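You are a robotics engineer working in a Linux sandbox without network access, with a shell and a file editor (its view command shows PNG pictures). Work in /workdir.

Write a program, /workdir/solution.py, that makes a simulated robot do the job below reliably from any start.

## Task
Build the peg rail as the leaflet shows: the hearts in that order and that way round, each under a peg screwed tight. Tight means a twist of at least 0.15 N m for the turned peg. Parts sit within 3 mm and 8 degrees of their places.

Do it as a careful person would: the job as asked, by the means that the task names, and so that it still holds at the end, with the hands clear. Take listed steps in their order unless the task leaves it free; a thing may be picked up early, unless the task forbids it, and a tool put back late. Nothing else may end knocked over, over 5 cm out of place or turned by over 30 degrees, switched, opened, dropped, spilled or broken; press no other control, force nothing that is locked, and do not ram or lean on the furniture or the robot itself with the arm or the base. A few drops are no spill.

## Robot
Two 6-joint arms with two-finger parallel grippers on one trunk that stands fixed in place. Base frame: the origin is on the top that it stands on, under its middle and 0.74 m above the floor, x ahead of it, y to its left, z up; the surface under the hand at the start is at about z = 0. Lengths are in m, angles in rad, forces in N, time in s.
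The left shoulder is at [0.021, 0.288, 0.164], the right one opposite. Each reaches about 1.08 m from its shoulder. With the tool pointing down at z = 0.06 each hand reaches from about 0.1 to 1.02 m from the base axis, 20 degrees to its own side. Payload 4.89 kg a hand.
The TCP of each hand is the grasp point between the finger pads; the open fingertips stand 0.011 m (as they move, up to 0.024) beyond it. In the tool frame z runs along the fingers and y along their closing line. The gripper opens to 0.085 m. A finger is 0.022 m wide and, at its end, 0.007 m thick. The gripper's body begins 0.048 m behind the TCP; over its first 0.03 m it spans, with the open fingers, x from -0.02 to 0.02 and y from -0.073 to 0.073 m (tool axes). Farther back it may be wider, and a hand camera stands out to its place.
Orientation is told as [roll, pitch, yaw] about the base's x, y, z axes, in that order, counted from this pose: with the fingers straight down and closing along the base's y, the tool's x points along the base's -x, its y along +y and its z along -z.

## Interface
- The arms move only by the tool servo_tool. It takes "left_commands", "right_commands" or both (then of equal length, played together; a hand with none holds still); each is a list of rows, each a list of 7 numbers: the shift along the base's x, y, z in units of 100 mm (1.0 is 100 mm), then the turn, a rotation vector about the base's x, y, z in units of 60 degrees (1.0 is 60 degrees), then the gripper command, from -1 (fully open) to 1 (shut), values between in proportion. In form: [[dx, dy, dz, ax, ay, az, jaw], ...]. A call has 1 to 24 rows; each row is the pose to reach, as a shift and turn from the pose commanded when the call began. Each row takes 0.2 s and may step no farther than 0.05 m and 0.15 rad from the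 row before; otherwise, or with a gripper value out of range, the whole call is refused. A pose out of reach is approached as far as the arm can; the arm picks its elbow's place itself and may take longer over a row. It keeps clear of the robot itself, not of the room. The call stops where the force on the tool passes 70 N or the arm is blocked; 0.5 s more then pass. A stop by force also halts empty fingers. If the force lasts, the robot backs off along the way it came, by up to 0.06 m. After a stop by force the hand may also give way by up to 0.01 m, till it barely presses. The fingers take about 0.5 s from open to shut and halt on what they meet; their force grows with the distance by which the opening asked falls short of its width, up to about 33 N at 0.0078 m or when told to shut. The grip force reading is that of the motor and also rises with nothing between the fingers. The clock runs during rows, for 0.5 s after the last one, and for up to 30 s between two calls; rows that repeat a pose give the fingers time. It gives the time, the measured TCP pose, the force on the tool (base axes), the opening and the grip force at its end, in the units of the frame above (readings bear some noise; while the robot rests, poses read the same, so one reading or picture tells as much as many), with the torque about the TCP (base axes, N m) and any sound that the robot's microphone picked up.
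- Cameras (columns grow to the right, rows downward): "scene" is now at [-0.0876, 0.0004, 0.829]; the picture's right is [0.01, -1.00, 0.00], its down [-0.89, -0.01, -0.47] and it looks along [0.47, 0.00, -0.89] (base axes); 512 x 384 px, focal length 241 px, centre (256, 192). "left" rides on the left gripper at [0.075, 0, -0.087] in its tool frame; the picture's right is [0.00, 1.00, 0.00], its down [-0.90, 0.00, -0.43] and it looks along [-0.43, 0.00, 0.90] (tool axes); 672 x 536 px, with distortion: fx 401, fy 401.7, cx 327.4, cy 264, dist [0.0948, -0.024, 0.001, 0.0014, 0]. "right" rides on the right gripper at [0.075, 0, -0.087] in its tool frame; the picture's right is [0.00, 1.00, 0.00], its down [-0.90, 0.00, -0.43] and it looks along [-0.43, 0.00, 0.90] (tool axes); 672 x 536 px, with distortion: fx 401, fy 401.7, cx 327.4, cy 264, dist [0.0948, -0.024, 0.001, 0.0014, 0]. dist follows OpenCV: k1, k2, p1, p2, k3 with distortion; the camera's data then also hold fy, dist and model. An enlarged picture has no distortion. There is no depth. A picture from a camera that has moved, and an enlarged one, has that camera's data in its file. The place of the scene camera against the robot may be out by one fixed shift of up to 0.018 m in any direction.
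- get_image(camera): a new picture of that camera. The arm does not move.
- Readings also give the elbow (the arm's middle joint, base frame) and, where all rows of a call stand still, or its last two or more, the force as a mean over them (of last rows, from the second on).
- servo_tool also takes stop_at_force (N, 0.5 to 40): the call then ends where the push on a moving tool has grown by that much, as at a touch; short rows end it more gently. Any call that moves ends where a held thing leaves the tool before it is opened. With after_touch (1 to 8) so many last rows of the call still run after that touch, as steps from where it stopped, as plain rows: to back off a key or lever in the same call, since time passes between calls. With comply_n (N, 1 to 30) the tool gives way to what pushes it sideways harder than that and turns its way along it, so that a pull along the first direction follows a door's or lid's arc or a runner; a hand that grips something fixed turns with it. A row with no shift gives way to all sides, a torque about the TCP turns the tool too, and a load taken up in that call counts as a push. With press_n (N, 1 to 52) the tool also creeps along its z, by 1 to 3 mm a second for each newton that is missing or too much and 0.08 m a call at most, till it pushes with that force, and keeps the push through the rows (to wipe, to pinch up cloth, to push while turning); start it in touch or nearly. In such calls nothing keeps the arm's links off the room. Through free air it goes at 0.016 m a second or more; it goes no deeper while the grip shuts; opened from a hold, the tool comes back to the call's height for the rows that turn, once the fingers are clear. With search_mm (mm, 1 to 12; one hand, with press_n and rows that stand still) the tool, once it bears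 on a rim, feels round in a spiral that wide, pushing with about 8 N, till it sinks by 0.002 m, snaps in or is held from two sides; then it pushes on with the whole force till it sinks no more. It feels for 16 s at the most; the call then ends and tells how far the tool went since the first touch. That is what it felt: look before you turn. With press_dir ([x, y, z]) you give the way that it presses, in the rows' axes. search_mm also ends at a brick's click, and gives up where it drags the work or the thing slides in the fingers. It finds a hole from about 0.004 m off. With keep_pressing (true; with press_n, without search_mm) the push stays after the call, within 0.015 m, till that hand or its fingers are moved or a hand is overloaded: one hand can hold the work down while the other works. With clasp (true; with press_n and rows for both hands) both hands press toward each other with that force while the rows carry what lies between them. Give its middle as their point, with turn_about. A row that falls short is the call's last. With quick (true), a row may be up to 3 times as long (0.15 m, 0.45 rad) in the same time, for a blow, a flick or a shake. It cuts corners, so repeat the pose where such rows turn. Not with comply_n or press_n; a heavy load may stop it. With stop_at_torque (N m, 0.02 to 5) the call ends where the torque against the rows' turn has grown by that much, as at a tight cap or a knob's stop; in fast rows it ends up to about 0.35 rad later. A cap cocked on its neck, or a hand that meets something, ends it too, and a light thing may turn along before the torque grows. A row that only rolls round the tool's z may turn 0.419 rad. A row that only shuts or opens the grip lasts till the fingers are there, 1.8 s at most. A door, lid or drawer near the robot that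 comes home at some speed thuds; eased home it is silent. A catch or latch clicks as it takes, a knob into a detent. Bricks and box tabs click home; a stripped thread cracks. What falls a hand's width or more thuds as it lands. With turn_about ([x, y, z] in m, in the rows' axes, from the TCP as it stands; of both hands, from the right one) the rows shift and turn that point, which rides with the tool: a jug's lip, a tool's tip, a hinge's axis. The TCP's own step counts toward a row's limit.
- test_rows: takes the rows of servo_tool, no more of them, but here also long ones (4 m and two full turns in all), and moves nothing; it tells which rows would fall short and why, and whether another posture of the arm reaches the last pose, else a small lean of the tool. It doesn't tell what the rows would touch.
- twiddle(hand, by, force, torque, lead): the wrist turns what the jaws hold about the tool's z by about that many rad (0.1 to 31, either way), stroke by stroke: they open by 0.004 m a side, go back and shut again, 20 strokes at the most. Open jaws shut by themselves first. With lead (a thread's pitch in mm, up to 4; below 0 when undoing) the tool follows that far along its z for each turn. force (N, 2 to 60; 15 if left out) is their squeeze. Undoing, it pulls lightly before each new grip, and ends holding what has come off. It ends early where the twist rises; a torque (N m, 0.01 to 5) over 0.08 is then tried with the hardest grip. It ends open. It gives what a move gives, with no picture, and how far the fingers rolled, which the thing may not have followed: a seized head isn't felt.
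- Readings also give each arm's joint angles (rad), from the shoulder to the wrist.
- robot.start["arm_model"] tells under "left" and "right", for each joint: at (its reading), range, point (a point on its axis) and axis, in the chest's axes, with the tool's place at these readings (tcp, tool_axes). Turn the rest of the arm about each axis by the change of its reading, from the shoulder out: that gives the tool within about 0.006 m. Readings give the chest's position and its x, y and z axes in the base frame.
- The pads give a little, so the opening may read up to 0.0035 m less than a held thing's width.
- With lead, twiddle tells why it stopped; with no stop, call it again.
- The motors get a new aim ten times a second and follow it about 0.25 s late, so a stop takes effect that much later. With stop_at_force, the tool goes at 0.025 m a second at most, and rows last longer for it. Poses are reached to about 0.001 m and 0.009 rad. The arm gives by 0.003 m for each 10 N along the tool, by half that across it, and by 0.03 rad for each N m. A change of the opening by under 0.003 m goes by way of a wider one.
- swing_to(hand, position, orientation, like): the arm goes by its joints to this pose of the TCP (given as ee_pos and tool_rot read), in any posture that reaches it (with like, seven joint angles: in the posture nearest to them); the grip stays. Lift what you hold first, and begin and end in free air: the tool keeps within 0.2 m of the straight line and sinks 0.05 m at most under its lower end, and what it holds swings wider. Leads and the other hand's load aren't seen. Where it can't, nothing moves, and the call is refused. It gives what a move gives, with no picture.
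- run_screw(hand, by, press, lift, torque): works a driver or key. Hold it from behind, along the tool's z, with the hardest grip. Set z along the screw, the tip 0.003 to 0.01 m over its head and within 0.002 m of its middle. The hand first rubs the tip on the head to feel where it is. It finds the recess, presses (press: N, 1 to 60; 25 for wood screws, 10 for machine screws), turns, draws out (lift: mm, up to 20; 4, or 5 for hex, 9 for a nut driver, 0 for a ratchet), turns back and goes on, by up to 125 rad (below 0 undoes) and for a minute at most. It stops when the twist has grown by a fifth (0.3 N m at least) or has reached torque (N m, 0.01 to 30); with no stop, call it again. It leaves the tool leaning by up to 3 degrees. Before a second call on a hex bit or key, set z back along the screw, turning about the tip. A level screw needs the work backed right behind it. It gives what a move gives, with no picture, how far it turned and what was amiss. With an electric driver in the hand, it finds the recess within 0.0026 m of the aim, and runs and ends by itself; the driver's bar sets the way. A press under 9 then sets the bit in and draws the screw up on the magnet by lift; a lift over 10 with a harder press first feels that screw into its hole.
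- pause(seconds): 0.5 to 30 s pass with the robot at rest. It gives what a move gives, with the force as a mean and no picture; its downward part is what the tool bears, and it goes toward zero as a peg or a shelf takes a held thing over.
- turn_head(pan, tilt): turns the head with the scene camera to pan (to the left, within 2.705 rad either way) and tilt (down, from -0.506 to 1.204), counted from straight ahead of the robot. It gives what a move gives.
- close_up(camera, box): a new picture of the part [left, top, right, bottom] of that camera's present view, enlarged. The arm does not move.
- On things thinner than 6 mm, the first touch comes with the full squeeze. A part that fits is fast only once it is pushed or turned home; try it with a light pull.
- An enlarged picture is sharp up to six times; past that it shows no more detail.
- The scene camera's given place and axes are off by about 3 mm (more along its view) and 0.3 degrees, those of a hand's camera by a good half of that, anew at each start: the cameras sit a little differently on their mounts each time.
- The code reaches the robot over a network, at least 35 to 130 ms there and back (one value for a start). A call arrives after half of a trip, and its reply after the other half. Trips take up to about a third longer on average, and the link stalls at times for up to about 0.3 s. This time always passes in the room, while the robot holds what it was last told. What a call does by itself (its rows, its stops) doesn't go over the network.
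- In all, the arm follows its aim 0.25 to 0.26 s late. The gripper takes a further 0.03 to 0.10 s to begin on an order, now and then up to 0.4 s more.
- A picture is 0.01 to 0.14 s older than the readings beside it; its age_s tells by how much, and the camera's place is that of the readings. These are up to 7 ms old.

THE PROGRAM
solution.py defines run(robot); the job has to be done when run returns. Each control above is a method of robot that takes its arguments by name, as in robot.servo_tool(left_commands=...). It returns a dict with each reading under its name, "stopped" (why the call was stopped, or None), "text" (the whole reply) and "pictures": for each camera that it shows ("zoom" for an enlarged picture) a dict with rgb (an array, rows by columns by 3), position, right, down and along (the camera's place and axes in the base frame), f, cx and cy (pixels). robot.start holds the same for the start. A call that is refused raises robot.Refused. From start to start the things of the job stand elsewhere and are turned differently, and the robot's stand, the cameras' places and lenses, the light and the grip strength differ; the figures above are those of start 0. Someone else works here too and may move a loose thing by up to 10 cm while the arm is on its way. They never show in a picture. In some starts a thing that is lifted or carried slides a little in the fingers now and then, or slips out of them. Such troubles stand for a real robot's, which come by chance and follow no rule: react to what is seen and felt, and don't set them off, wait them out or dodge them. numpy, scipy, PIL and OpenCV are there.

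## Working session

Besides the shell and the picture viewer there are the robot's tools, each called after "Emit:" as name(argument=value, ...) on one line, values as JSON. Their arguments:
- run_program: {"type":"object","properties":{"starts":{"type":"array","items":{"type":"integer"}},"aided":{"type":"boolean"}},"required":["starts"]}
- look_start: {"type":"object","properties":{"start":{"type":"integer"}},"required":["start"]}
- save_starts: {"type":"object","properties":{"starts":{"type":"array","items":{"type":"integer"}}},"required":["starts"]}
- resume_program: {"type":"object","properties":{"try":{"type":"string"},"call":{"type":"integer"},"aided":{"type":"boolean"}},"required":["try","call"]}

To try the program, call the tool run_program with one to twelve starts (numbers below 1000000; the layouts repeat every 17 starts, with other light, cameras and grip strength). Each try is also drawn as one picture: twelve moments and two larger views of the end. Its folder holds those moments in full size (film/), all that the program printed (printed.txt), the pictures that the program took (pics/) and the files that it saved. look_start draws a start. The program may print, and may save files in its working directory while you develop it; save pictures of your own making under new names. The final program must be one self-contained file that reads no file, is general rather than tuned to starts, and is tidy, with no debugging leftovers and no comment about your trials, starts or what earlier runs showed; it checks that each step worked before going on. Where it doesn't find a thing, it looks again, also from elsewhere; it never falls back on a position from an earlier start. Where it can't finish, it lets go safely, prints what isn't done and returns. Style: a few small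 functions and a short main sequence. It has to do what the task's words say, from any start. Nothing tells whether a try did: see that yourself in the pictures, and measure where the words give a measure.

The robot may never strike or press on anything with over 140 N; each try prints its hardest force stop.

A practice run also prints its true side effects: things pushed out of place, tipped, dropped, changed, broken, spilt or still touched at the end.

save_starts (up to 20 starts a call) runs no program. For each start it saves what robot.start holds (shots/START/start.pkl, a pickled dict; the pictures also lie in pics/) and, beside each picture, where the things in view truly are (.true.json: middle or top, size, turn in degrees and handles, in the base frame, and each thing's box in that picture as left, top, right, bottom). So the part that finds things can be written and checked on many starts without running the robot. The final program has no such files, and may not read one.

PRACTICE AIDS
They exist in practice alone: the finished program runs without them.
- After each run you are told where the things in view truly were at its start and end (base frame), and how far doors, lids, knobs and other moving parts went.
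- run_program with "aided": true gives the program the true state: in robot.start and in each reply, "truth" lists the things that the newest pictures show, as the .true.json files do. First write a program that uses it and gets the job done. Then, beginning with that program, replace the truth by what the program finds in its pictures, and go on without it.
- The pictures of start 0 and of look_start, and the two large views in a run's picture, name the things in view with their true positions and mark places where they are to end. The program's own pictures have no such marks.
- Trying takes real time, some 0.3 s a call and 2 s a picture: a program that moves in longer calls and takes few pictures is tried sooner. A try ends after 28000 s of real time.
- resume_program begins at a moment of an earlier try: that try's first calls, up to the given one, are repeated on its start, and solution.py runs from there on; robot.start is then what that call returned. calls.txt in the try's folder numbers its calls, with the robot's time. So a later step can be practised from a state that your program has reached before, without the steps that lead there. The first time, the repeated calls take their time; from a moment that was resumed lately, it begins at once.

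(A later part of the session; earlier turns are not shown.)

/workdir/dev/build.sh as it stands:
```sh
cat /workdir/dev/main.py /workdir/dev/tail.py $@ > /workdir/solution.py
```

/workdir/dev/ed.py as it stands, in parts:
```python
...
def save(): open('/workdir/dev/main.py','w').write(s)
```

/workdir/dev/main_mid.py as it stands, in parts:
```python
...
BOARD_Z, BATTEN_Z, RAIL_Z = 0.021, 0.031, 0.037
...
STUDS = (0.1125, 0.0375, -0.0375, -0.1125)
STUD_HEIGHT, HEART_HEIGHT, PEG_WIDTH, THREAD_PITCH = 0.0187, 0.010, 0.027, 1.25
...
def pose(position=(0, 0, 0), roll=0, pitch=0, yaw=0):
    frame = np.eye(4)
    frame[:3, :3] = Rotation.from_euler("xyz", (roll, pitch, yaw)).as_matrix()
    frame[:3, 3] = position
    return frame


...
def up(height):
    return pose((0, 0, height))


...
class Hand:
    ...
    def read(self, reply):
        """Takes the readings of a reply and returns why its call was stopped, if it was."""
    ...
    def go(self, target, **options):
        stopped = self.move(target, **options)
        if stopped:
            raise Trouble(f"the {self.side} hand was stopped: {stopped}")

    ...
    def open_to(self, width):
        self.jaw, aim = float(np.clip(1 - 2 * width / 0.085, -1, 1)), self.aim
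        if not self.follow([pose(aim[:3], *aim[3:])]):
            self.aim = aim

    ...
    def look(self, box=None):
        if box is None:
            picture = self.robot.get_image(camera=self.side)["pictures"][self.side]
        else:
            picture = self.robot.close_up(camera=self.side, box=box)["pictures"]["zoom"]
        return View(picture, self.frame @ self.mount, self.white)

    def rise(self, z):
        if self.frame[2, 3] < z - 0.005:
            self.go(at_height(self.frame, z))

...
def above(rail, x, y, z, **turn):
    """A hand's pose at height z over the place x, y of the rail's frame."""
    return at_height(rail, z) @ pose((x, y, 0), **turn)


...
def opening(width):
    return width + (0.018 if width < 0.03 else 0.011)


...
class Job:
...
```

```bash
cd /workdir/dev; sh build.sh; cp main.py main_v5.py; awk 'length>120{print FILENAME": "FNR": "length}' main.py; wc -l main.py
```

```text
1057 main.py
```

Emit:
run_program(starts=[42,44,45,46,47,57,58,60,49,55])

```text
start 42: the program ran to its end; ended at 1117 s after 332 calls; force stops 0; side effects: none; picture: runs/021_start42/film.png
truly, at the start (base frame, m): red rail heart middle [0.393, -0.229, 0.026], turned 25.0 degrees; teal rail heart middle [0.416, 0.109, 0.026], turned -162.0 degrees; yellow rail heart middle [0.225, -0.144, 0.026], turned 175.0 degrees; purple rail heart middle [0.446, 0.375, 0.026], turned 176.0 degrees; turned peg middle [0.365, 0.248, 0.048], turned 120.0 degrees; turned peg middle [0.43, 0.211, 0.048], turned -79.0 degrees; turned peg middle [0.392, -0.056, 0.048], turned -60.0 degrees; turned peg middle [0.217, -0.063, 0.048], turned 80.0 degrees; peg rail leaflet middle [0.597, 0.035, 0.133], turned -90.0 degrees; tea towel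 middle [0.357, -0.45, 0.021], its own corners [[0.47, -0.361, 0.014], [0.467, -0.447, 0.01], [0.261, -0.543, 0.001], [0.388, -0.409, 0.046]], 21% lying open; rail jig board middle [0.35, 0.035, 0.016], turned -90.0 degrees; white rail middle [0.31, 0.035, 0.038], turned -90.0 degrees
truly, at the end (base frame, m): red rail heart middle [0.309, 0.148, 0.042], turned -90.0 degrees; teal rail heart middle [0.309, 0.073, 0.042], turned -90.0 degrees; yellow rail heart middle [0.31, -0.002, 0.042], turned -90.0 degrees; purple rail heart middle [0.31, -0.077, 0.042], turned -90.0 degrees; turned peg middle [0.311, -0.077, 0.074], turned 173.0 degrees; turned peg middle [0.31, -0.002, 0.074], turned 93.0 degrees; turned peg middle [0.309, 0.148, 0.074], turned 27.0 degrees; turned peg middle [0.31, 0.073, 0.074], turned -101.0 degrees; art brush middle [0.633, 0.584, 0.126], turned -152.0 degrees; art brush middle [0.643, 0.576, 0.125], turned -155.0 degrees; art brush middle [0.632, 0.602, 0.126], turned 159.0 degrees
The peg rail is built.
t 1116.8 pictures 59 tests 26 cpu 29

start 44: the program ran to its end; ended at 1080 s after 338 calls; force stops 0; side effects: none; picture: runs/021_start44/film.png
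truly, at the start (base frame, m): red rail heart middle [0.419, -0.161, 0.026], turned -49.0 degrees; teal rail heart middle [0.45, 0.037, 0.026], turned -6.0 degrees; purple rail heart middle [0.342, 0.158, 0.026], turned 58.0 degrees; turned peg middle [0.354, 0.241, 0.048], turned -49.0 degrees; turned peg middle [0.236, 0.141, 0.048], turned 140.0 degrees; turned peg middle [0.443, -0.088, 0.048], turned 163.0 degrees; turned peg middle [0.362, -0.382, 0.048], turned -134.0 degrees; peg rail leaflet middle [0.597, -0.065, 0.133], turned -90.0 degrees; tea towel middle [0.357, -0.55, 0.021], its own corners [[0.471, -0.461, 0.014], [0.468, -0.547, 0.01], [0.261, -0.643, 0.001], [0.388, -0.509, 0.046]], 21% lying open; thread spool middle [0.66, -0.615, 0.022], turned 90.0 degrees; rail jig board middle [0.35, -0.065, 0.016], turned -90.0 degrees; white rail middle [0.31, -0.065, 0.038], turned -90.0 degrees
truly, at the end (base frame, m): red rail heart middle [0.309, 0.047, 0.042], turned -90.0 degrees; teal rail heart middle [0.309, -0.028, 0.042], turned -90.0 degrees; yellow rail heart middle [0.31, -0.103, 0.042], turned -90.0 degrees; purple rail heart middle [0.31, -0.178, 0.042], turned -90.0 degrees; turned peg middle [0.31, -0.103, 0.074], turned 95.0 degrees; turned peg middle [0.31, -0.028, 0.074], turned -80.0 degrees; turned peg middle [0.309, 0.047, 0.074], turned -170.0 degrees; turned peg middle [0.311, -0.178, 0.074], turned -109.0 degrees; art brush middle [0.632, 0.484, 0.126], turned -152.0 degrees; art brush middle [0.632, 0.502, 0.126], turned 159.0 degrees
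The peg rail is built.
t 1079.6 pictures 59 tests 35 cpu 33

start 45: the program ran to its end; ended at 1093 s after 343 calls; force stops 0; side effects: none; picture: runs/021_start45/film.png
truly, at the start (base frame, m): red rail heart middle [0.223, 0.103, 0.026], turned 60.0 degrees; teal rail heart middle [0.346, 0.389, 0.026], turned 1.0 degrees; yellow rail heart middle [0.419, 0.101, 0.026], turned -172.0 degrees; purple rail heart middle [0.265, 0.383, 0.026], turned -52.0 degrees; turned peg middle [0.415, 0.194, 0.048], turned -107.0 degrees; turned peg middle [0.229, 0.178, 0.048], turned -52.0 degrees; turned peg middle [0.438, -0.199, 0.048], turned -148.0 degrees; turned peg middle [0.317, -0.078, 0.048], turned 31.0 degrees; peg rail leaflet middle [0.597, 0.135, 0.133], turned -90.0 degrees; rail jig board middle [0.35, 0.135, 0.016], turned -90.0 degrees; white rail middle [0.31, 0.135, 0.038], turned -90.0 degrees; art brush middle [0.643, 0.677, 0.125], turned -155.0 degrees; art brush middle [0.632, 0.684, 0.126], turned -152.0 degrees; tea towel middle [0.357, -0.35, 0.021], its own corners [[0.471, -0.261, 0.014], [0.468, -0.347, 0.01], [0.261, -0.443, 0.001], [0.388, -0.309, 0.046]], 21% lying open; art brush middle [0.632, 0.702, 0.126], turned 159.0 degrees; blue sock middle [0.349, 0.595, 0.004], its own corners (two of the hem, then the upper outer ends) [[0.208, 0.633, 0.005], [0.341, 0.53, 0.005], [0.501, 0.602, 0.006], [0.474, 0.652, 0.007]], the middle of its top edge [0.32, 0.6, 0.001], 100% lying open
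truly, at the end (base frame, m): red rail heart middle [0.31, 0.248, 0.042], turned -90.0 degrees; teal rail heart middle [0.309, 0.173, 0.042], turned -90.0 degrees; yellow rail heart middle [0.309, 0.098, 0.042], turned -90.0 degrees; purple rail heart middle [0.308, 0.023, 0.042], turned -90.0 degrees; turned peg middle [0.31, 0.098, 0.074], turned 32.0 degrees; turned peg middle [0.31, 0.173, 0.074], turned 91.0 degrees; turned peg middle [0.309, 0.023, 0.074], turned -24.0 degrees; turned peg middle [0.31, 0.248, 0.074], turned 152.0 degrees
The peg rail is built.
t 1093.2 pictures 59 tests 38 cpu 30

start 46: the program ran to its end; ended at 1184 s after 361 calls; force stops 0; side effects: none; picture: runs/021_start46/film.png
truly, at the start (base frame, m): red rail heart middle [0.228, 0.084, 0.026], turned -1.0 degrees; teal rail heart middle [0.315, 0.283, 0.026], turned 177.0 degrees; yellow rail heart middle [0.233, -0.028, 0.026], turned 3.0 degrees; purple rail heart middle [0.416, 0.073, 0.026], turned -164.0 degrees; turned peg middle [0.432, 0.163, 0.048], turned 91.0 degrees; turned peg middle [0.244, 0.229, 0.048], turned -114.0 degrees; turned peg middle [0.351, -0.158, 0.048], turned 146.0 degrees; turned peg middle [0.24, -0.089, 0.048], turned 156.0 degrees; peg rail leaflet middle [0.597, 0.035, 0.133], turned -90.0 degrees; art brush middle [0.643, 0.576, 0.125], turned -155.0 degrees; art brush middle [0.633, 0.584, 0.126], turned -152.0 degrees; art brush middle [0.632, 0.602, 0.126], turned 159.0 degrees; thread spool middle [0.66, -0.515, 0.022], turned 90.0 degrees; rail jig board middle [0.35, 0.035, 0.016], turned -90.0 degrees; blue sock middle [0.349, 0.495, 0.004], its own corners (two of the hem, then the upper outer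 ends) [[0.208, 0.532, 0.005], [0.341, 0.429, 0.005], [0.501, 0.502, 0.006], [0.474, 0.552, 0.007]], the middle of its top edge [0.321, 0.5, 0.001], 100% lying open; white rail middle [0.31, 0.035, 0.038], turned -90.0 degrees
truly, at the end (base frame, m): red rail heart middle [0.309, 0.147, 0.042], turned -90.0 degrees; teal rail heart middle [0.309, 0.073, 0.042], turned -90.0 degrees; yellow rail heart middle [0.309, -0.003, 0.042], turned -90.0 degrees; purple rail heart middle [0.309, -0.077, 0.042], turned -90.0 degrees; turned peg middle [0.31, 0.147, 0.074], turned -130.0 degrees; turned peg middle [0.31, -0.078, 0.074], turned 91.0 degrees; turned peg middle [0.31, 0.072, 0.074], turned -69.0 degrees; turned peg middle [0.31, -0.003, 0.074], turned -84.0 degrees; art brush middle [0.633, 0.584, 0.126], turned -152.0 degrees; art brush middle [0.643, 0.576, 0.125], turned -155.0 degrees; art brush middle [0.632, 0.602, 0.126], turned 159.0 degrees
Trying again, as the peg part has to be moved first.
The peg rail is built.
t 1184.0 pictures 63 tests 30 cpu 34

start 47: the program ran to its end; ended at 1104 s after 344 calls; force stops 0; side effects: none; picture: runs/021_start47/film.png
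truly, at the start (base frame, m): red rail heart middle [0.391, -0.301, 0.026], turned 35.0 degrees; teal rail heart middle [0.439, 0.062, 0.026], turned -62.0 degrees; yellow rail heart middle [0.444, -0.071, 0.026], turned -116.0 degrees; purple rail heart middle [0.228, 0.315, 0.026], turned -126.0 degrees; turned peg middle [0.368, 0.356, 0.048], turned 154.0 degrees; turned peg middle [0.417, 0.168, 0.048], turned -31.0 degrees; turned peg middle [0.252, -0.21, 0.048], turned 74.0 degrees; turned peg middle [0.458, -0.268, 0.048], turned -169.0 degrees; peg rail leaflet middle [0.597, 0.035, 0.133], turned -90.0 degrees; thread spool middle [0.66, -0.515, 0.022], turned 90.0 degrees; tea towel middle [0.357, -0.45, 0.021], its own corners [[0.471, -0.361, 0.014], [0.468, -0.447, 0.01], [0.261, -0.543, 0.001], [0.388, -0.409, 0.046]], 21% lying open; rail jig board middle [0.35, 0.035, 0.016], turned -90.0 degrees; white rail middle [0.31, 0.035, 0.038], turned -90.0 degrees; art brush middle [0.643, 0.577, 0.125], turned -155.0 degrees; art brush middle [0.632, 0.584, 0.126], turned -152.0 degrees; art brush middle [0.632, 0.602, 0.126], turned 159.0 degrees
truly, at the end (base frame, m): red rail heart middle [0.308, 0.147, 0.042], turned -90.0 degrees; teal rail heart middle [0.309, 0.072, 0.042], turned -90.0 degrees; yellow rail heart middle [0.309, -0.003, 0.042], turned -91.0 degrees; purple rail heart middle [0.309, -0.078, 0.042], turned -91.0 degrees; turned peg middle [0.309, -0.078, 0.074], turned -36.0 degrees; turned peg middle [0.309, 0.147, 0.074], turned 142.0 degrees; turned peg middle [0.309, 0.072, 0.074], turned 162.0 degrees; turned peg middle [0.309, -0.003, 0.074], turned -82.0 degrees; art brush middle [0.632, 0.584, 0.126], turned -152.0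 degrees; art brush middle [0.643, 0.577, 0.125], turned -155.0 degrees; art brush middle [0.632, 0.602, 0.126], turned 159.0 degrees
The peg rail is built.
t 1104.1 pictures 60 tests 37 cpu 32

start 57: the program ran to its end; ended at 1177 s after 353 calls; force stops 0; side effects: none; picture: runs/021_start57/film.png
truly, at the start (base frame, m): red rail heart middle [0.324, -0.252, 0.026], turned -152.0 degrees; teal rail heart middle [0.424, 0.19, 0.026], turned -154.0 degrees; yellow rail heart middle [0.421, -0.301, 0.026], turned 68.0 degrees; purple rail heart middle [0.408, 0.088, 0.026], turned 124.0 degrees; turned peg middle [0.236, 0.31, 0.048], turned 146.0 degrees; turned peg middle [0.461, 0.002, 0.048], turned 69.0 degrees; turned peg middle [0.392, -0.089, 0.048], turned 177.0 degrees; turned peg middle [0.238, -0.095, 0.048], turned 23.0 degrees; peg rail leaflet middle [0.597, 0.035, 0.133], turned -90.0 degrees; rail jig board middle [0.35, 0.035, 0.016], turned -90.0 degrees; white rail middle [0.31, 0.035, 0.038], turned -90.0 degrees; tea towel middle [0.357, -0.45, 0.021], its own corners [[0.47, -0.361, 0.014], [0.467, -0.447, 0.01], [0.261, -0.543, 0.001], [0.388, -0.409, 0.046]], 21% lying open; thread spool middle [0.66, -0.515, 0.022], turned 90.0 degrees
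truly, at the end (base frame, m): red rail heart middle [0.309, 0.148, 0.042], turned -90.0 degrees; teal rail heart middle [0.31, 0.073, 0.042], turned -90.0 degrees; yellow rail heart middle [0.309, -0.002, 0.042], turned -90.0 degrees; purple rail heart middle [0.31, -0.077, 0.042], turned -90.0 degrees; turned peg middle [0.311, -0.077, 0.074], turned -14.0 degrees; turned peg middle [0.31, -0.002, 0.074], turned 142.0 degrees; turned peg middle [0.309, 0.148, 0.074], turned -62.0 degrees; turned peg middle [0.31, 0.073, 0.074], turned -151.0 degrees; art brush middle [0.633, 0.584, 0.126], turned -152.0 degrees; art brush middle [0.632, 0.602, 0.126], turned 159.0 degrees
The peg rail is built.
t 1177.5 pictures 61 tests 28 cpu 39

start 58: the program ran to its end; ended at 1218 s after 430 calls; force stops 0; side effects: none; picture: runs/021_start58/film.png
truly, at the start (base frame, m): red rail heart middle [0.253, -0.172, 0.026], turned 73.0 degrees; teal rail heart middle [0.401, 0.038, 0.026], turned 124.0 degrees; yellow rail heart middle [0.403, 0.196, 0.026], turned 90.0 degrees; purple rail heart middle [0.333, 0.41, 0.026], turned -138.0 degrees; turned peg middle [0.389, 0.3, 0.048], turned 174.0 degrees; turned peg middle [0.375, -0.21, 0.048], turned 42.0 degrees; turned peg middle [0.338, -0.071, 0.048], turned 94.0 degrees; tall glass middle [0.652, 0.694, 0.075], turned 110.0 degrees; peg rail leaflet middle [0.597, 0.135, 0.133], turned -90.0 degrees; thread spool middle [0.66, -0.415, 0.022], turned 90.0 degrees; tea towel middle [0.357, -0.35, 0.021], its own corners [[0.47, -0.261, 0.014], [0.467, -0.347, 0.01], [0.261, -0.443, 0.001], [0.388, -0.309, 0.046]], 21% lying open; blue sock middle [0.349, 0.595, 0.004], its own corners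 (two of the hem, then the upper outer ends) [[0.208, 0.632, 0.005], [0.341, 0.529, 0.005], [0.501, 0.602, 0.006], [0.474, 0.652, 0.007]], the middle of its top edge [0.321, 0.6, 0.001], 100% lying open
truly, at the end (base frame, m): red rail heart middle [0.31, 0.247, 0.042], turned -91.0 degrees; teal rail heart middle [0.309, 0.172, 0.042], turned -91.0 degrees; yellow rail heart middle [0.31, 0.097, 0.042], turned -90.0 degrees; purple rail heart middle [0.309, 0.022, 0.042], turned -90.0 degrees; turned peg middle [0.31, 0.097, 0.074], turned -162.0 degrees; turned peg middle [0.309, 0.022, 0.074], turned -79.0 degrees; turned peg middle [0.31, 0.172, 0.074], turned 164.0 degrees; turned peg middle [0.31, 0.247, 0.074], turned -145.0 degrees
Trying again, as the fingers did not close on the teal part.
Trying again, as the peg part has to be moved first.
The peg rail is built.
t 1217.6 pictures 66 tests 87 cpu 39

start 60: the program ran to its end; ended at 1122 s after 338 calls; force stops 0; side effects: none; picture: runs/021_start60/film.png
truly, at the start (base frame, m): red rail heart middle [0.414, -0.16, 0.026], turned 144.0 degrees; teal rail heart middle [0.441, 0.068, 0.026], turned 176.0 degrees; yellow rail heart middle [0.318, -0.129, 0.026], turned -63.0 degrees; purple rail heart middle [0.295, 0.343, 0.026], turned 32.0 degrees; turned peg middle [0.377, 0.24, 0.048], turned 68.0 degrees; turned peg middle [0.442, 0.153, 0.048], turned -177.0 degrees; turned peg middle [0.253, -0.065, 0.048], turned -116.0 degrees; turned peg middle [0.297, -0.192, 0.048], turned 68.0 degrees; peg rail leaflet middle [0.597, 0.135, 0.133], turned -90.0 degrees; tea towel middle [0.357, -0.35, 0.021], its own corners [[0.47, -0.261, 0.014], [0.467, -0.347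, 0.01], [0.261, -0.443, 0.001], [0.388, -0.309, 0.046]], 21% lying open; thread spool middle [0.66, -0.415, 0.022], turned 90.0 degrees; rail jig board middle [0.35, 0.135, 0.016], turned -90.0 degrees
truly, at the end (base frame, m): red rail heart middle [0.31, 0.247, 0.042], turned -90.0 degrees; teal rail heart middle [0.309, 0.173, 0.042], turned -90.0 degrees; yellow rail heart middle [0.31, 0.098, 0.042], turned -90.0 degrees; purple rail heart middle [0.309, 0.023, 0.042], turned -90.0 degrees; turned peg middle [0.31, 0.172, 0.074], turned 153.0 degrees; turned peg middle [0.31, 0.247, 0.074], turned -32.0 degrees; turned peg middle [0.31, 0.097, 0.074], turned -31.0 degrees; turned peg middle [0.31, 0.022, 0.074], turned 165.0 degrees
The peg rail is built.
t 1121.6 pictures 59 tests 26 cpu 34

start 49: the program ran to its end; ended at 1141 s after 345 calls; force stops 0; side effects: none; picture: runs/021_start49/film.png
truly, at the start (base frame, m): red rail heart middle [0.256, -0.216, 0.026], turned 61.0 degrees; teal rail heart middle [0.433, -0.061, 0.026], turned 114.0 degrees; yellow rail heart middle [0.403, -0.303, 0.026], turned 110.0 degrees; purple rail heart middle [0.346, 0.315, 0.026], turned -146.0 degrees; turned peg middle [0.223, 0.234, 0.048], turned 40.0 degrees; turned peg middle [0.421, 0.105, 0.048], turned 135.0 degrees; turned peg middle [0.387, 0.0, 0.048], turned 167.0 degrees; turned peg middle [0.408, -0.177, 0.048], turned 30.0 degrees; peg rail leaflet middle [0.597, 0.035, 0.133], turned -90.0 degrees; thread spool middle [0.66, -0.515, 0.022], turned 90.0 degrees; tea towel middle [0.357, -0.45, 0.021], its own corners [[0.471, -0.361, 0.014], [0.468, -0.447, 0.01], [0.261, -0.543, 0.001], [0.388, -0.409,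 0.046]], 21% lying open; rail jig board middle [0.35, 0.035, 0.016], turned -90.0 degrees; white rail middle [0.31, 0.035, 0.038], turned -90.0 degrees
truly, at the end (base frame, m): red rail heart middle [0.309, 0.148, 0.042], turned -90.0 degrees; teal rail heart middle [0.309, 0.072, 0.042], turned -90.0 degrees; yellow rail heart middle [0.309, -0.003, 0.042], turned -90.0 degrees; purple rail heart middle [0.309, -0.078, 0.042], turned -90.0 degrees; turned peg middle [0.31, -0.078, 0.074], turned 150.0 degrees; turned peg middle [0.309, 0.147, 0.074], turned -148.0 degrees; turned peg middle [0.309, 0.072, 0.074], turned -83.0 degrees; turned peg middle [0.309, -0.003, 0.074], turned 94.0 degrees; art brush middle [0.632, 0.584, 0.126], turned -152.0 degrees; art brush middle [0.643, 0.577, 0.125], turned -155.0 degrees; art brush middle [0.632, 0.602, 0.126], turned 159.0 degrees
The peg rail is built.
t 1140.5 pictures 60 tests 27 cpu 35

start 55: the program ran to its end; ended at 1161 s after 361 calls; force stops 0; side effects: none; picture: runs/021_start55/film.png
truly, at the start (base frame, m): red rail heart middle [0.291, -0.296, 0.026], turned -84.0 degrees; teal rail heart middle [0.396, -0.029, 0.026], turned -11.0 degrees; yellow rail heart middle [0.395, -0.127, 0.026], turned 12.0 degrees; purple rail heart middle [0.394, 0.079, 0.026], turned 124.0 degrees; turned peg middle [0.237, 0.232, 0.048], turned -53.0 degrees; turned peg middle [0.451, 0.264, 0.048], turned 12.0 degrees; turned peg middle [0.479, -0.283, 0.048], turned -152.0 degrees; turned peg middle [0.221, -0.26, 0.048], turned -153.0 degrees; peg rail leaflet middle [0.597, 0.035, 0.133], turned -90.0 degrees; tea towel middle [0.357, -0.45, 0.021], its own corners [[0.47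, -0.361, 0.014], [0.467, -0.447, 0.01], [0.261, -0.543, 0.001], [0.388, -0.409, 0.046]], 21% lying open; rail jig board middle [0.35, 0.035, 0.016], turned -90.0 degrees; white rail middle [0.31, 0.035, 0.038], turned -90.0 degrees; thread spool middle [0.66, -0.515, 0.022], turned 90.0 degrees
truly, at the end (base frame, m): red rail heart middle [0.309, 0.146, 0.042], turned -89.0 degrees; teal rail heart middle [0.309, 0.071, 0.042], turned -89.0 degrees; yellow rail heart middle [0.309, -0.004, 0.042], turned -90.0 degrees; purple rail heart middle [0.309, -0.079, 0.042], turned -90.0 degrees; turned peg middle [0.309, 0.147, 0.074], turned -35.0 degrees; turned peg middle [0.309, 0.072, 0.074], turned -177.0 degrees; turned peg middle [0.31, -0.003, 0.074], turned -29.0 degrees; turned peg middle [0.31, -0.078, 0.074], turned -90.0 degrees; art brush middle [0.633, 0.584, 0.126], turned -152.0 degrees; art brush middle [0.643, 0.576, 0.125], turned -155.0 degrees; art brush middle [0.632, 0.602, 0.126], turned 159.0 degrees
Trying again, as the right hand was stopped: stopped in row 11 (right hand): the held thing left the tool; the commanded pose is now the measured one.
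The peg rail is built.
t 1160.9 pictures 62 tests 29 cpu 47
```

```bash
cd /workdir/dev; grep -E "twiddle" /workdir/runs/021_start58/log.txt | cut -c1-330 | head -3; tail -2 /workdir/runs/021_start58/calls.txt; cat > /tmp/x3.py <<'E'

def run(robot):
    job = Job(robot); hand = job.hands[0]; job.rail = pose((0.3095, 0.1347, RAIL_Z))
    hand.go(above(job.rail, 0.02, 0, 0.33, pitch=-0.5))
    from PIL import Image
    Image.fromarray(hand.look([60, 20, 612, 460]).rgb).save("leaf.png")
    for y in STUDS:
        hand.open_to(opening(PEG_WIDTH))
        frame = above(job.rail, 0, y, 0.102)
        hand.go(up(0.08) @ frame); hand.go(frame, stop_at_force=8); hand.open_to(0)
        base = np.array(robot.pause(seconds=0.6)["left_wrist_torque"])[2]
        out = []
        for sign in (-1, 1):
            line = []
            for k in range(1, 7):
                r = robot.servo_tool(left_commands=[[0, 0, 0, 0, 0, sign * 0.8 / 60, 1]] * 2)
                line.append(round(r["left_wrist_torque"][2] - base, 2))
                if abs(line[-1]) > 0.2: break
            out.append(line)
            robot.servo_tool(left_commands=[[0, 0, 0, 0, 0, -sign * k * 0.8 / 60, 1]] * 2)
        print(y, "tighter", out[0], "looser", out[1])
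        hand.read(robot.pause(seconds=0.5)); hand.open_to(opening(PEG_WIDTH)); hand.rise(0.18)
E
sh build.sh /tmp/x3.py
```

```text
[ 460.9] #211 twiddle right  {'by': 31, 'force': 20, 'torque': 0.25, 'lead': 1.25} [309.  246.9 106.8] [  0.74   0.17 -90.3 ] F [0.11, 0.09, 0.04] w 0.0395  ['fingers rolled=17.279']
[ 534.4] #212 twiddle right  {'by': 31, 'force': 20, 'torque': 0.25, 'lead': 1.25} [309.9 246.8 103.1] [-0.4  -0.8  65.83] F [-0.22, 0.29, -0.01] w 0.0405 the twist at the wrist rose to the torque asked for ['fingers rolled=15.778']
[ 669.5] #255 twiddle right  {'by': 31, 'force': 20, 'torque': 0.25, 'lead': 1.25} [310.8 172.5 106.9] [  -0.29   -0.4  -100.67] F [-0.1, 0.19, 0.0] w 0.0397  ['fingers rolled=17.453']
429 1216.8 s servo_tool
430 1217.6 s servo_tool
```

Emit:
resume_program(try="021_start58", call=430)

```text
start 58: the program crashed; ended at 1218 s after 0 calls; force stops 0; side effects: none; picture: runs/022_start58/film.png
truly, at the start (base frame, m): red rail heart middle [0.253, -0.172, 0.026], turned 73.0 degrees; teal rail heart middle [0.401, 0.038, 0.026], turned 124.0 degrees; yellow rail heart middle [0.403, 0.196, 0.026], turned 90.0 degrees; purple rail heart middle [0.333, 0.41, 0.026], turned -138.0 degrees; turned peg middle [0.389, 0.3, 0.048], turned 174.0 degrees; turned peg middle [0.375, -0.21, 0.048], turned 42.0 degrees; turned peg middle [0.338, -0.071, 0.048], turned 94.0 degrees; tall glass middle [0.652, 0.694, 0.075], turned 110.0 degrees; peg rail leaflet middle [0.597, 0.135, 0.133], turned -90.0 degrees; thread spool middle [0.66, -0.415, 0.022], turned 90.0 degrees; tea towel middle [0.357, -0.35, 0.021], its own corners [[0.47, -0.261, 0.014], [0.467, -0.347, 0.01], [0.261, -0.443, 0.001], [0.388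, -0.309, 0.046]], 21% lying open; blue sock middle [0.349, 0.595, 0.004], its own corners (two of the hem, then the upper outer ends) [[0.208, 0.632, 0.005], [0.341, 0.529, 0.005], [0.501, 0.602, 0.006], [0.474, 0.652, 0.007]], the middle of its top edge [0.321, 0.6, 0.001], 100% lying open
truly, at the end (base frame, m): red rail heart middle [0.31, 0.247, 0.042], turned -91.0 degrees; teal rail heart middle [0.309, 0.172, 0.042], turned -91.0 degrees; yellow rail heart middle [0.31, 0.097, 0.042], turned -90.0 degrees; purple rail heart middle [0.309, 0.022, 0.042], turned -90.0 degrees; turned peg middle [0.31, 0.097, 0.074], turned -162.0 degrees; turned peg middle [0.309, 0.022, 0.074], turned -79.0 degrees; turned peg middle [0.31, 0.172, 0.074], turned 164.0 degrees; turned peg middle [0.31, 0.247, 0.074], turned -145.0 degrees
Traceback (most recent call last):
  File "solution.py", line 1134, in run
    job = Job(robot); hand = job.hands[0]; job.rail = pose((0.3095, 0.1347, RAIL_Z))
  File "solution.py", line 687, in __init__
    self.robot, self.hands = robot, [Hand(robot, "left"), Hand(robot, "right")]
                                     ~~~~^^^^^^^^^^^^^^^
  File "solution.py", line 502, in __init__
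    self.mount = inv(self.frame) @ camera_pose(robot.start["pictures"][side])
                                               ~~~~~~~~~~~~~~~~~~~~~~~^^^^^^
KeyError: 'left'
```

```bash
cd /workdir/dev; sed -i 's|^    job = Job(robot); hand = job.hands\[0\]|    robot.start["pictures"] = {s: robot.get_image(camera=s)["pictures"][s] for s in ("left", "right")}\n&|' /tmp/x3.py; sh build.sh /tmp/x3.py
```

```text
(no output)
```

Emit:
resume_program(try="021_start58", call=430)

```text
start 58: the program crashed; ended at 1222 s after 4 calls; force stops 0; side effects: none; picture: runs/023_start58/film.png
truly, at the start (base frame, m): red rail heart middle [0.253, -0.172, 0.026], turned 73.0 degrees; teal rail heart middle [0.401, 0.038, 0.026], turned 124.0 degrees; yellow rail heart middle [0.403, 0.196, 0.026], turned 90.0 degrees; purple rail heart middle [0.333, 0.41, 0.026], turned -138.0 degrees; turned peg middle [0.389, 0.3, 0.048], turned 174.0 degrees; turned peg middle [0.375, -0.21, 0.048], turned 42.0 degrees; turned peg middle [0.338, -0.071, 0.048], turned 94.0 degrees; tall glass middle [0.652, 0.694, 0.075], turned 110.0 degrees; peg rail leaflet middle [0.597, 0.135, 0.133], turned -90.0 degrees; thread spool middle [0.66, -0.415, 0.022], turned 90.0 degrees; tea towel middle [0.357, -0.35, 0.021], its own corners [[0.47, -0.261, 0.014], [0.467, -0.347, 0.01], [0.261, -0.443, 0.001], [0.388, -0.309, 0.046]], 21% lying open; blue sock middle [0.349, 0.595, 0.004], its own corners (two of the hem, then the upper outer ends) [[0.208, 0.632, 0.005], [0.341, 0.529, 0.005], [0.501, 0.602, 0.006], [0.474, 0.652, 0.007]], the middle of its top edge [0.321, 0.6, 0.001], 100% lying open
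truly, at the end (base frame, m): red rail heart middle [0.31, 0.247, 0.042], turned -91.0 degrees; teal rail heart middle [0.309, 0.172, 0.042], turned -91.0 degrees; yellow rail heart middle [0.31, 0.097, 0.042], turned -90.0 degrees; purple rail heart middle [0.309, 0.022, 0.042], turned -90.0 degrees; turned peg middle [0.31, 0.097, 0.074], turned -162.0 degrees; turned peg middle [0.309, 0.022, 0.074], turned -79.0 degrees; turned peg middle [0.31, 0.172, 0.074], turned 164.0 degrees; turned peg middle [0.31, 0.247, 0.074], turned -145.0 degrees; white rail middle [0.31, 0.135, 0.038], turned -90.0 degrees; rail jig board middle [0.35, 0.135, 0.016], turned -90.0 degrees; peg rail leaflet middle [0.597, 0.135, 0.133], turned -90.0 degrees
Traceback (most recent call last):
  File "solution.py", line 1138, in run
    Image.fromarray(hand.look([60, 20, 612, 460]).rgb).save("leaf.png")
                    ~~~~~~~~~^^^^^^^^^^^^^^^^^^^^
  File "solution.py", line 1111, in _look2
    v = _look(hand, box); _VIEWS[_S["picn"]] = dict(frame=v.frame, white=hand.white, hand=hand.frame, mount=hand.mount, t=_S["t"], side=hand.side, truth=_S["truth"]); return v
                                 ~~^^^^^^^^
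KeyError: 'picn'
```

```bash
cd /workdir/dev; cat main.py /tmp/x3.py > /workdir/solution.py
```

```text
(no output)
```

Emit:
resume_program(try="021_start58", call=430)

```text
start 58: the program ran to its end; ended at 1315 s after 77 calls; force stops 0; side effects: none; picture: runs/024_start58/film.png
truly, at the start (base frame, m): red rail heart middle [0.253, -0.172, 0.026], turned 73.0 degrees; teal rail heart middle [0.401, 0.038, 0.026], turned 124.0 degrees; yellow rail heart middle [0.403, 0.196, 0.026], turned 90.0 degrees; purple rail heart middle [0.333, 0.41, 0.026], turned -138.0 degrees; turned peg middle [0.389, 0.3, 0.048], turned 174.0 degrees; turned peg middle [0.375, -0.21, 0.048], turned 42.0 degrees; turned peg middle [0.338, -0.071, 0.048], turned 94.0 degrees; tall glass middle [0.652, 0.694, 0.075], turned 110.0 degrees; peg rail leaflet middle [0.597, 0.135, 0.133], turned -90.0 degrees; thread spool middle [0.66, -0.415, 0.022], turned 90.0 degrees; tea towel middle [0.357, -0.35, 0.021], its own corners [[0.47, -0.261, 0.014], [0.467, -0.347, 0.01], [0.261, -0.443, 0.001], [0.388, -0.309, 0.046]], 21% lying open; blue sock middle [0.349, 0.595, 0.004], its own corners (two of the hem, then the upper outer ends) [[0.208, 0.632, 0.005], [0.341, 0.529, 0.005], [0.501, 0.602, 0.006], [0.474, 0.652, 0.007]], the middle of its top edge [0.321, 0.6, 0.001], 100% lying open
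truly, at the end (base frame, m): red rail heart middle [0.31, 0.248, 0.042], turned -91.0 degrees; teal rail heart middle [0.309, 0.172, 0.042], turned -90.0 degrees; yellow rail heart middle [0.31, 0.098, 0.042], turned -90.0 degrees; purple rail heart middle [0.309, 0.023, 0.042], turned -90.0 degrees; turned peg middle [0.31, 0.097, 0.074], turned -163.0 degrees; turned peg middle [0.309, 0.022, 0.074], turned -77.0 degrees; turned peg middle [0.31, 0.172, 0.074], turned 166.0 degrees; turned peg middle [0.31, 0.247, 0.074], turned -146.0 degrees; white rail middle [0.31, 0.135, 0.038], turned -90.0 degrees; rail jig board middle [0.35, 0.135, 0.016], turned -90.0 degrees; peg rail leaflet middle [0.597, 0.135, 0.133], turned -90.0 degrees; tea towel middle [0.357, -0.35, 0.021], its own corners [[0.47, -0.261, 0.014], [0.467, -0.347, 0.01], [0.261, -0.443, 0.001], [0.388, -0.309, 0.046]], 21% lying open
0.1125 tighter [np.float64(0.15), np.float64(0.17), np.float64(0.2), np.float64(0.17), np.float64(0.22)] looser [np.float64(-0.23)]
0.0375 tighter [np.float64(0.07), np.float64(0.08), np.float64(0.08), np.float64(0.12), np.float64(0.17), np.float64(0.08)] looser [np.float64(-0.15), np.float64(-0.2), np.float64(-0.19), np.float64(-0.26)]
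-0.0375 tighter [np.float64(0.19), np.float64(0.19), np.float64(0.21)] looser [np.float64(-0.17), np.float64(-0.14), np.float64(-0.12), np.float64(-0.13), np.float64(-0.08), np.float64(-0.16)]
-0.1125 tighter [np.float64(0.18), np.float64(0.22)] looser [np.float64(-0.18), np.float64(-0.16), np.float64(-0.15), np.float64(-0.16), np.float64(-0.18), np.float64(-0.16)]
```

```bash
cd /workdir/dev; cat > /tmp/x3.py <<'E'

def run(robot):
    robot.start["pictures"] = {s: robot.get_image(camera=s)["pictures"][s] for s in ("left", "right")}
    job = Job(robot); hand = job.hands[0]; job.rail = pose((0.3095, 0.1347, RAIL_Z))
    def truth(y):
        T = robot.get_image(camera="left")["truth"]
        p = [t for t in T if t["name"] == "turned peg" and abs(t["centre"][1] - y - 0.1347) < 0.01]
        return p[0]["yaw"] if p else None
    hand.go(above(job.rail, 0.0, 0, 0.25))
    for y, sign, n in zip(STUDS, (-1, 1, -1, 1), (14, 10, 14, 10)):
        hand.open_to(opening(PEG_WIDTH))
        frame = above(job.rail, 0, y, 0.102)
        hand.go(up(0.08) @ frame); hand.go(frame, stop_at_force=8)
        base = np.mean([robot.pause(seconds=0.6)["left_wrist_torque"][2] for _ in range(4)])
        hand.open_to(0)
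        line = [(0, truth(y), round(float(robot.pause(seconds=0.6)["left_wrist_torque"][2] - base), 2))]
        for k in range(1, n + 1):
            r = robot.servo_tool(left_commands=[[0, 0, 0, 0, 0, sign * 3 * j / 4 / 60, 1] for j in (1, 2, 3, 4)])
            line.append((round(float(np.degrees(r["left_tool_rot"][2]))), truth(y) if k % 2 == 0 else "", round(float(r["left_wrist_torque"][2] - base), 2)))
            if abs(line[-1][2]) > 0.6: break
        print(y, sign, " | ".join(" ".join(map(str, l)) for l in line))
        hand.read(robot.pause(seconds=0.5)); hand.open_to(opening(PEG_WIDTH)); hand.rise(0.18)
E
cat main.py /tmp/x3.py > /workdir/solution.py; ls /workdir/runs/024_start58
```

```text
calls.txt
film
film.png
leaf.png
pics
printed.txt
solution.py
```

Emit:
resume_program(try="021_start58", call=430, aided=true)

```text
start 58: the program ran to its end; ended at 1367 s after 127 calls; force stops 0; side effects: none; picture: runs/025_start58/film.png
truly, at the start (base frame, m): red rail heart middle [0.253, -0.172, 0.026], turned 73.0 degrees; teal rail heart middle [0.401, 0.038, 0.026], turned 124.0 degrees; yellow rail heart middle [0.403, 0.196, 0.026], turned 90.0 degrees; purple rail heart middle [0.333, 0.41, 0.026], turned -138.0 degrees; turned peg middle [0.389, 0.3, 0.048], turned 174.0 degrees; turned peg middle [0.375, -0.21, 0.048], turned 42.0 degrees; turned peg middle [0.338, -0.071, 0.048], turned 94.0 degrees; tall glass middle [0.652, 0.694, 0.075], turned 110.0 degrees; peg rail leaflet middle [0.597, 0.135, 0.133], turned -90.0 degrees; thread spool middle [0.66, -0.415, 0.022], turned 90.0 degrees; tea towel middle [0.357, -0.35, 0.021], its own corners [[0.47, -0.261, 0.014], [0.467, -0.347, 0.01], [0.261, -0.443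, 0.001], [0.388, -0.309, 0.046]], 21% lying open; blue sock middle [0.349, 0.595, 0.004], its own corners (two of the hem, then the upper outer ends) [[0.208, 0.632, 0.005], [0.341, 0.529, 0.005], [0.501, 0.602, 0.006], [0.474, 0.652, 0.007]], the middle of its top edge [0.321, 0.6, 0.001], 100% lying open
truly, at the end (base frame, m): red rail heart middle [0.309, 0.248, 0.042], turned -91.0 degrees; teal rail heart middle [0.309, 0.172, 0.042], turned -89.0 degrees; yellow rail heart middle [0.31, 0.098, 0.042], turned -91.0 degrees; purple rail heart middle [0.31, 0.023, 0.042], turned -89.0 degrees; turned peg middle [0.31, 0.098, 0.074], turned -165.0 degrees; turned peg middle [0.31, 0.023, 0.074], turned -52.0 degrees; turned peg middle [0.31, 0.173, 0.074], turned -167.0 degrees; turned peg middle [0.309, 0.248, 0.074], turned -148.0 degrees; white rail middle [0.31, 0.135, 0.038], turned -90.0 degrees; rail jig board middle [0.35, 0.135, 0.016], turned -90.0 degrees; peg rail leaflet middle [0.597, 0.135, 0.133], turned -90.0 degrees; tea towel middle [0.357, -0.35, 0.021], its own corners [[0.47, -0.261, 0.014], [0.467, -0.347, 0.01], [0.261, -0.443, 0.001], [0.388, -0.309, 0.046]], 21% lying open
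0.1125 -1 0 -145.0 0.09 | -3  0.29 | -6 -146.0 0.25 | -9  0.27 | -12 -147.0 0.22 | -15  0.19 | -18 -147.0 0.03 | -21  0.14 | -23 -147.0 0.25 | -26  0.26 | -30 -148.0 0.29 | -33  0.25 | -36 -149.0 0.13 | -39  0.14 | -42 -149.0 0.16
0.0375 1 0 164.0 -0.12 | 2  -0.26 | 5 169.0 -0.17 | 9  -0.16 | 12 174.0 -0.15 | 15  -0.07 | 18 -179.0 -0.03 | 21  -0.09 | 24 -173.0 -0.01 | 27  -0.04 | 30 -167.0 -0.02
-0.0375 -1 0 -161.0 -0.03 | -2  0.21 | -5 -162.0 0.19 | -8  0.22 | -12 -163.0 0.16 | -14  0.16 | -17 -163.0 0.19 | -20  0.23 | -23 -164.0 0.22 | -26  0.23 | -30 -165.0 0.22 | -32  0.25 | -36 -165.0 0.15 | -39  0.11 | -41 -166.0 0.18
-0.1125 1 0 -79.0 0.02 | 2  -0.2 | 5 -76.0 -0.22 | 9  -0.16 | 12 -70.0 -0.06 | 15  -0.1 | 18 -64.0 -0.04 | 21  -0.04 | 24 -58.0 -0.03 | 27  -0.02 | 30 -52.0 -0.02
```

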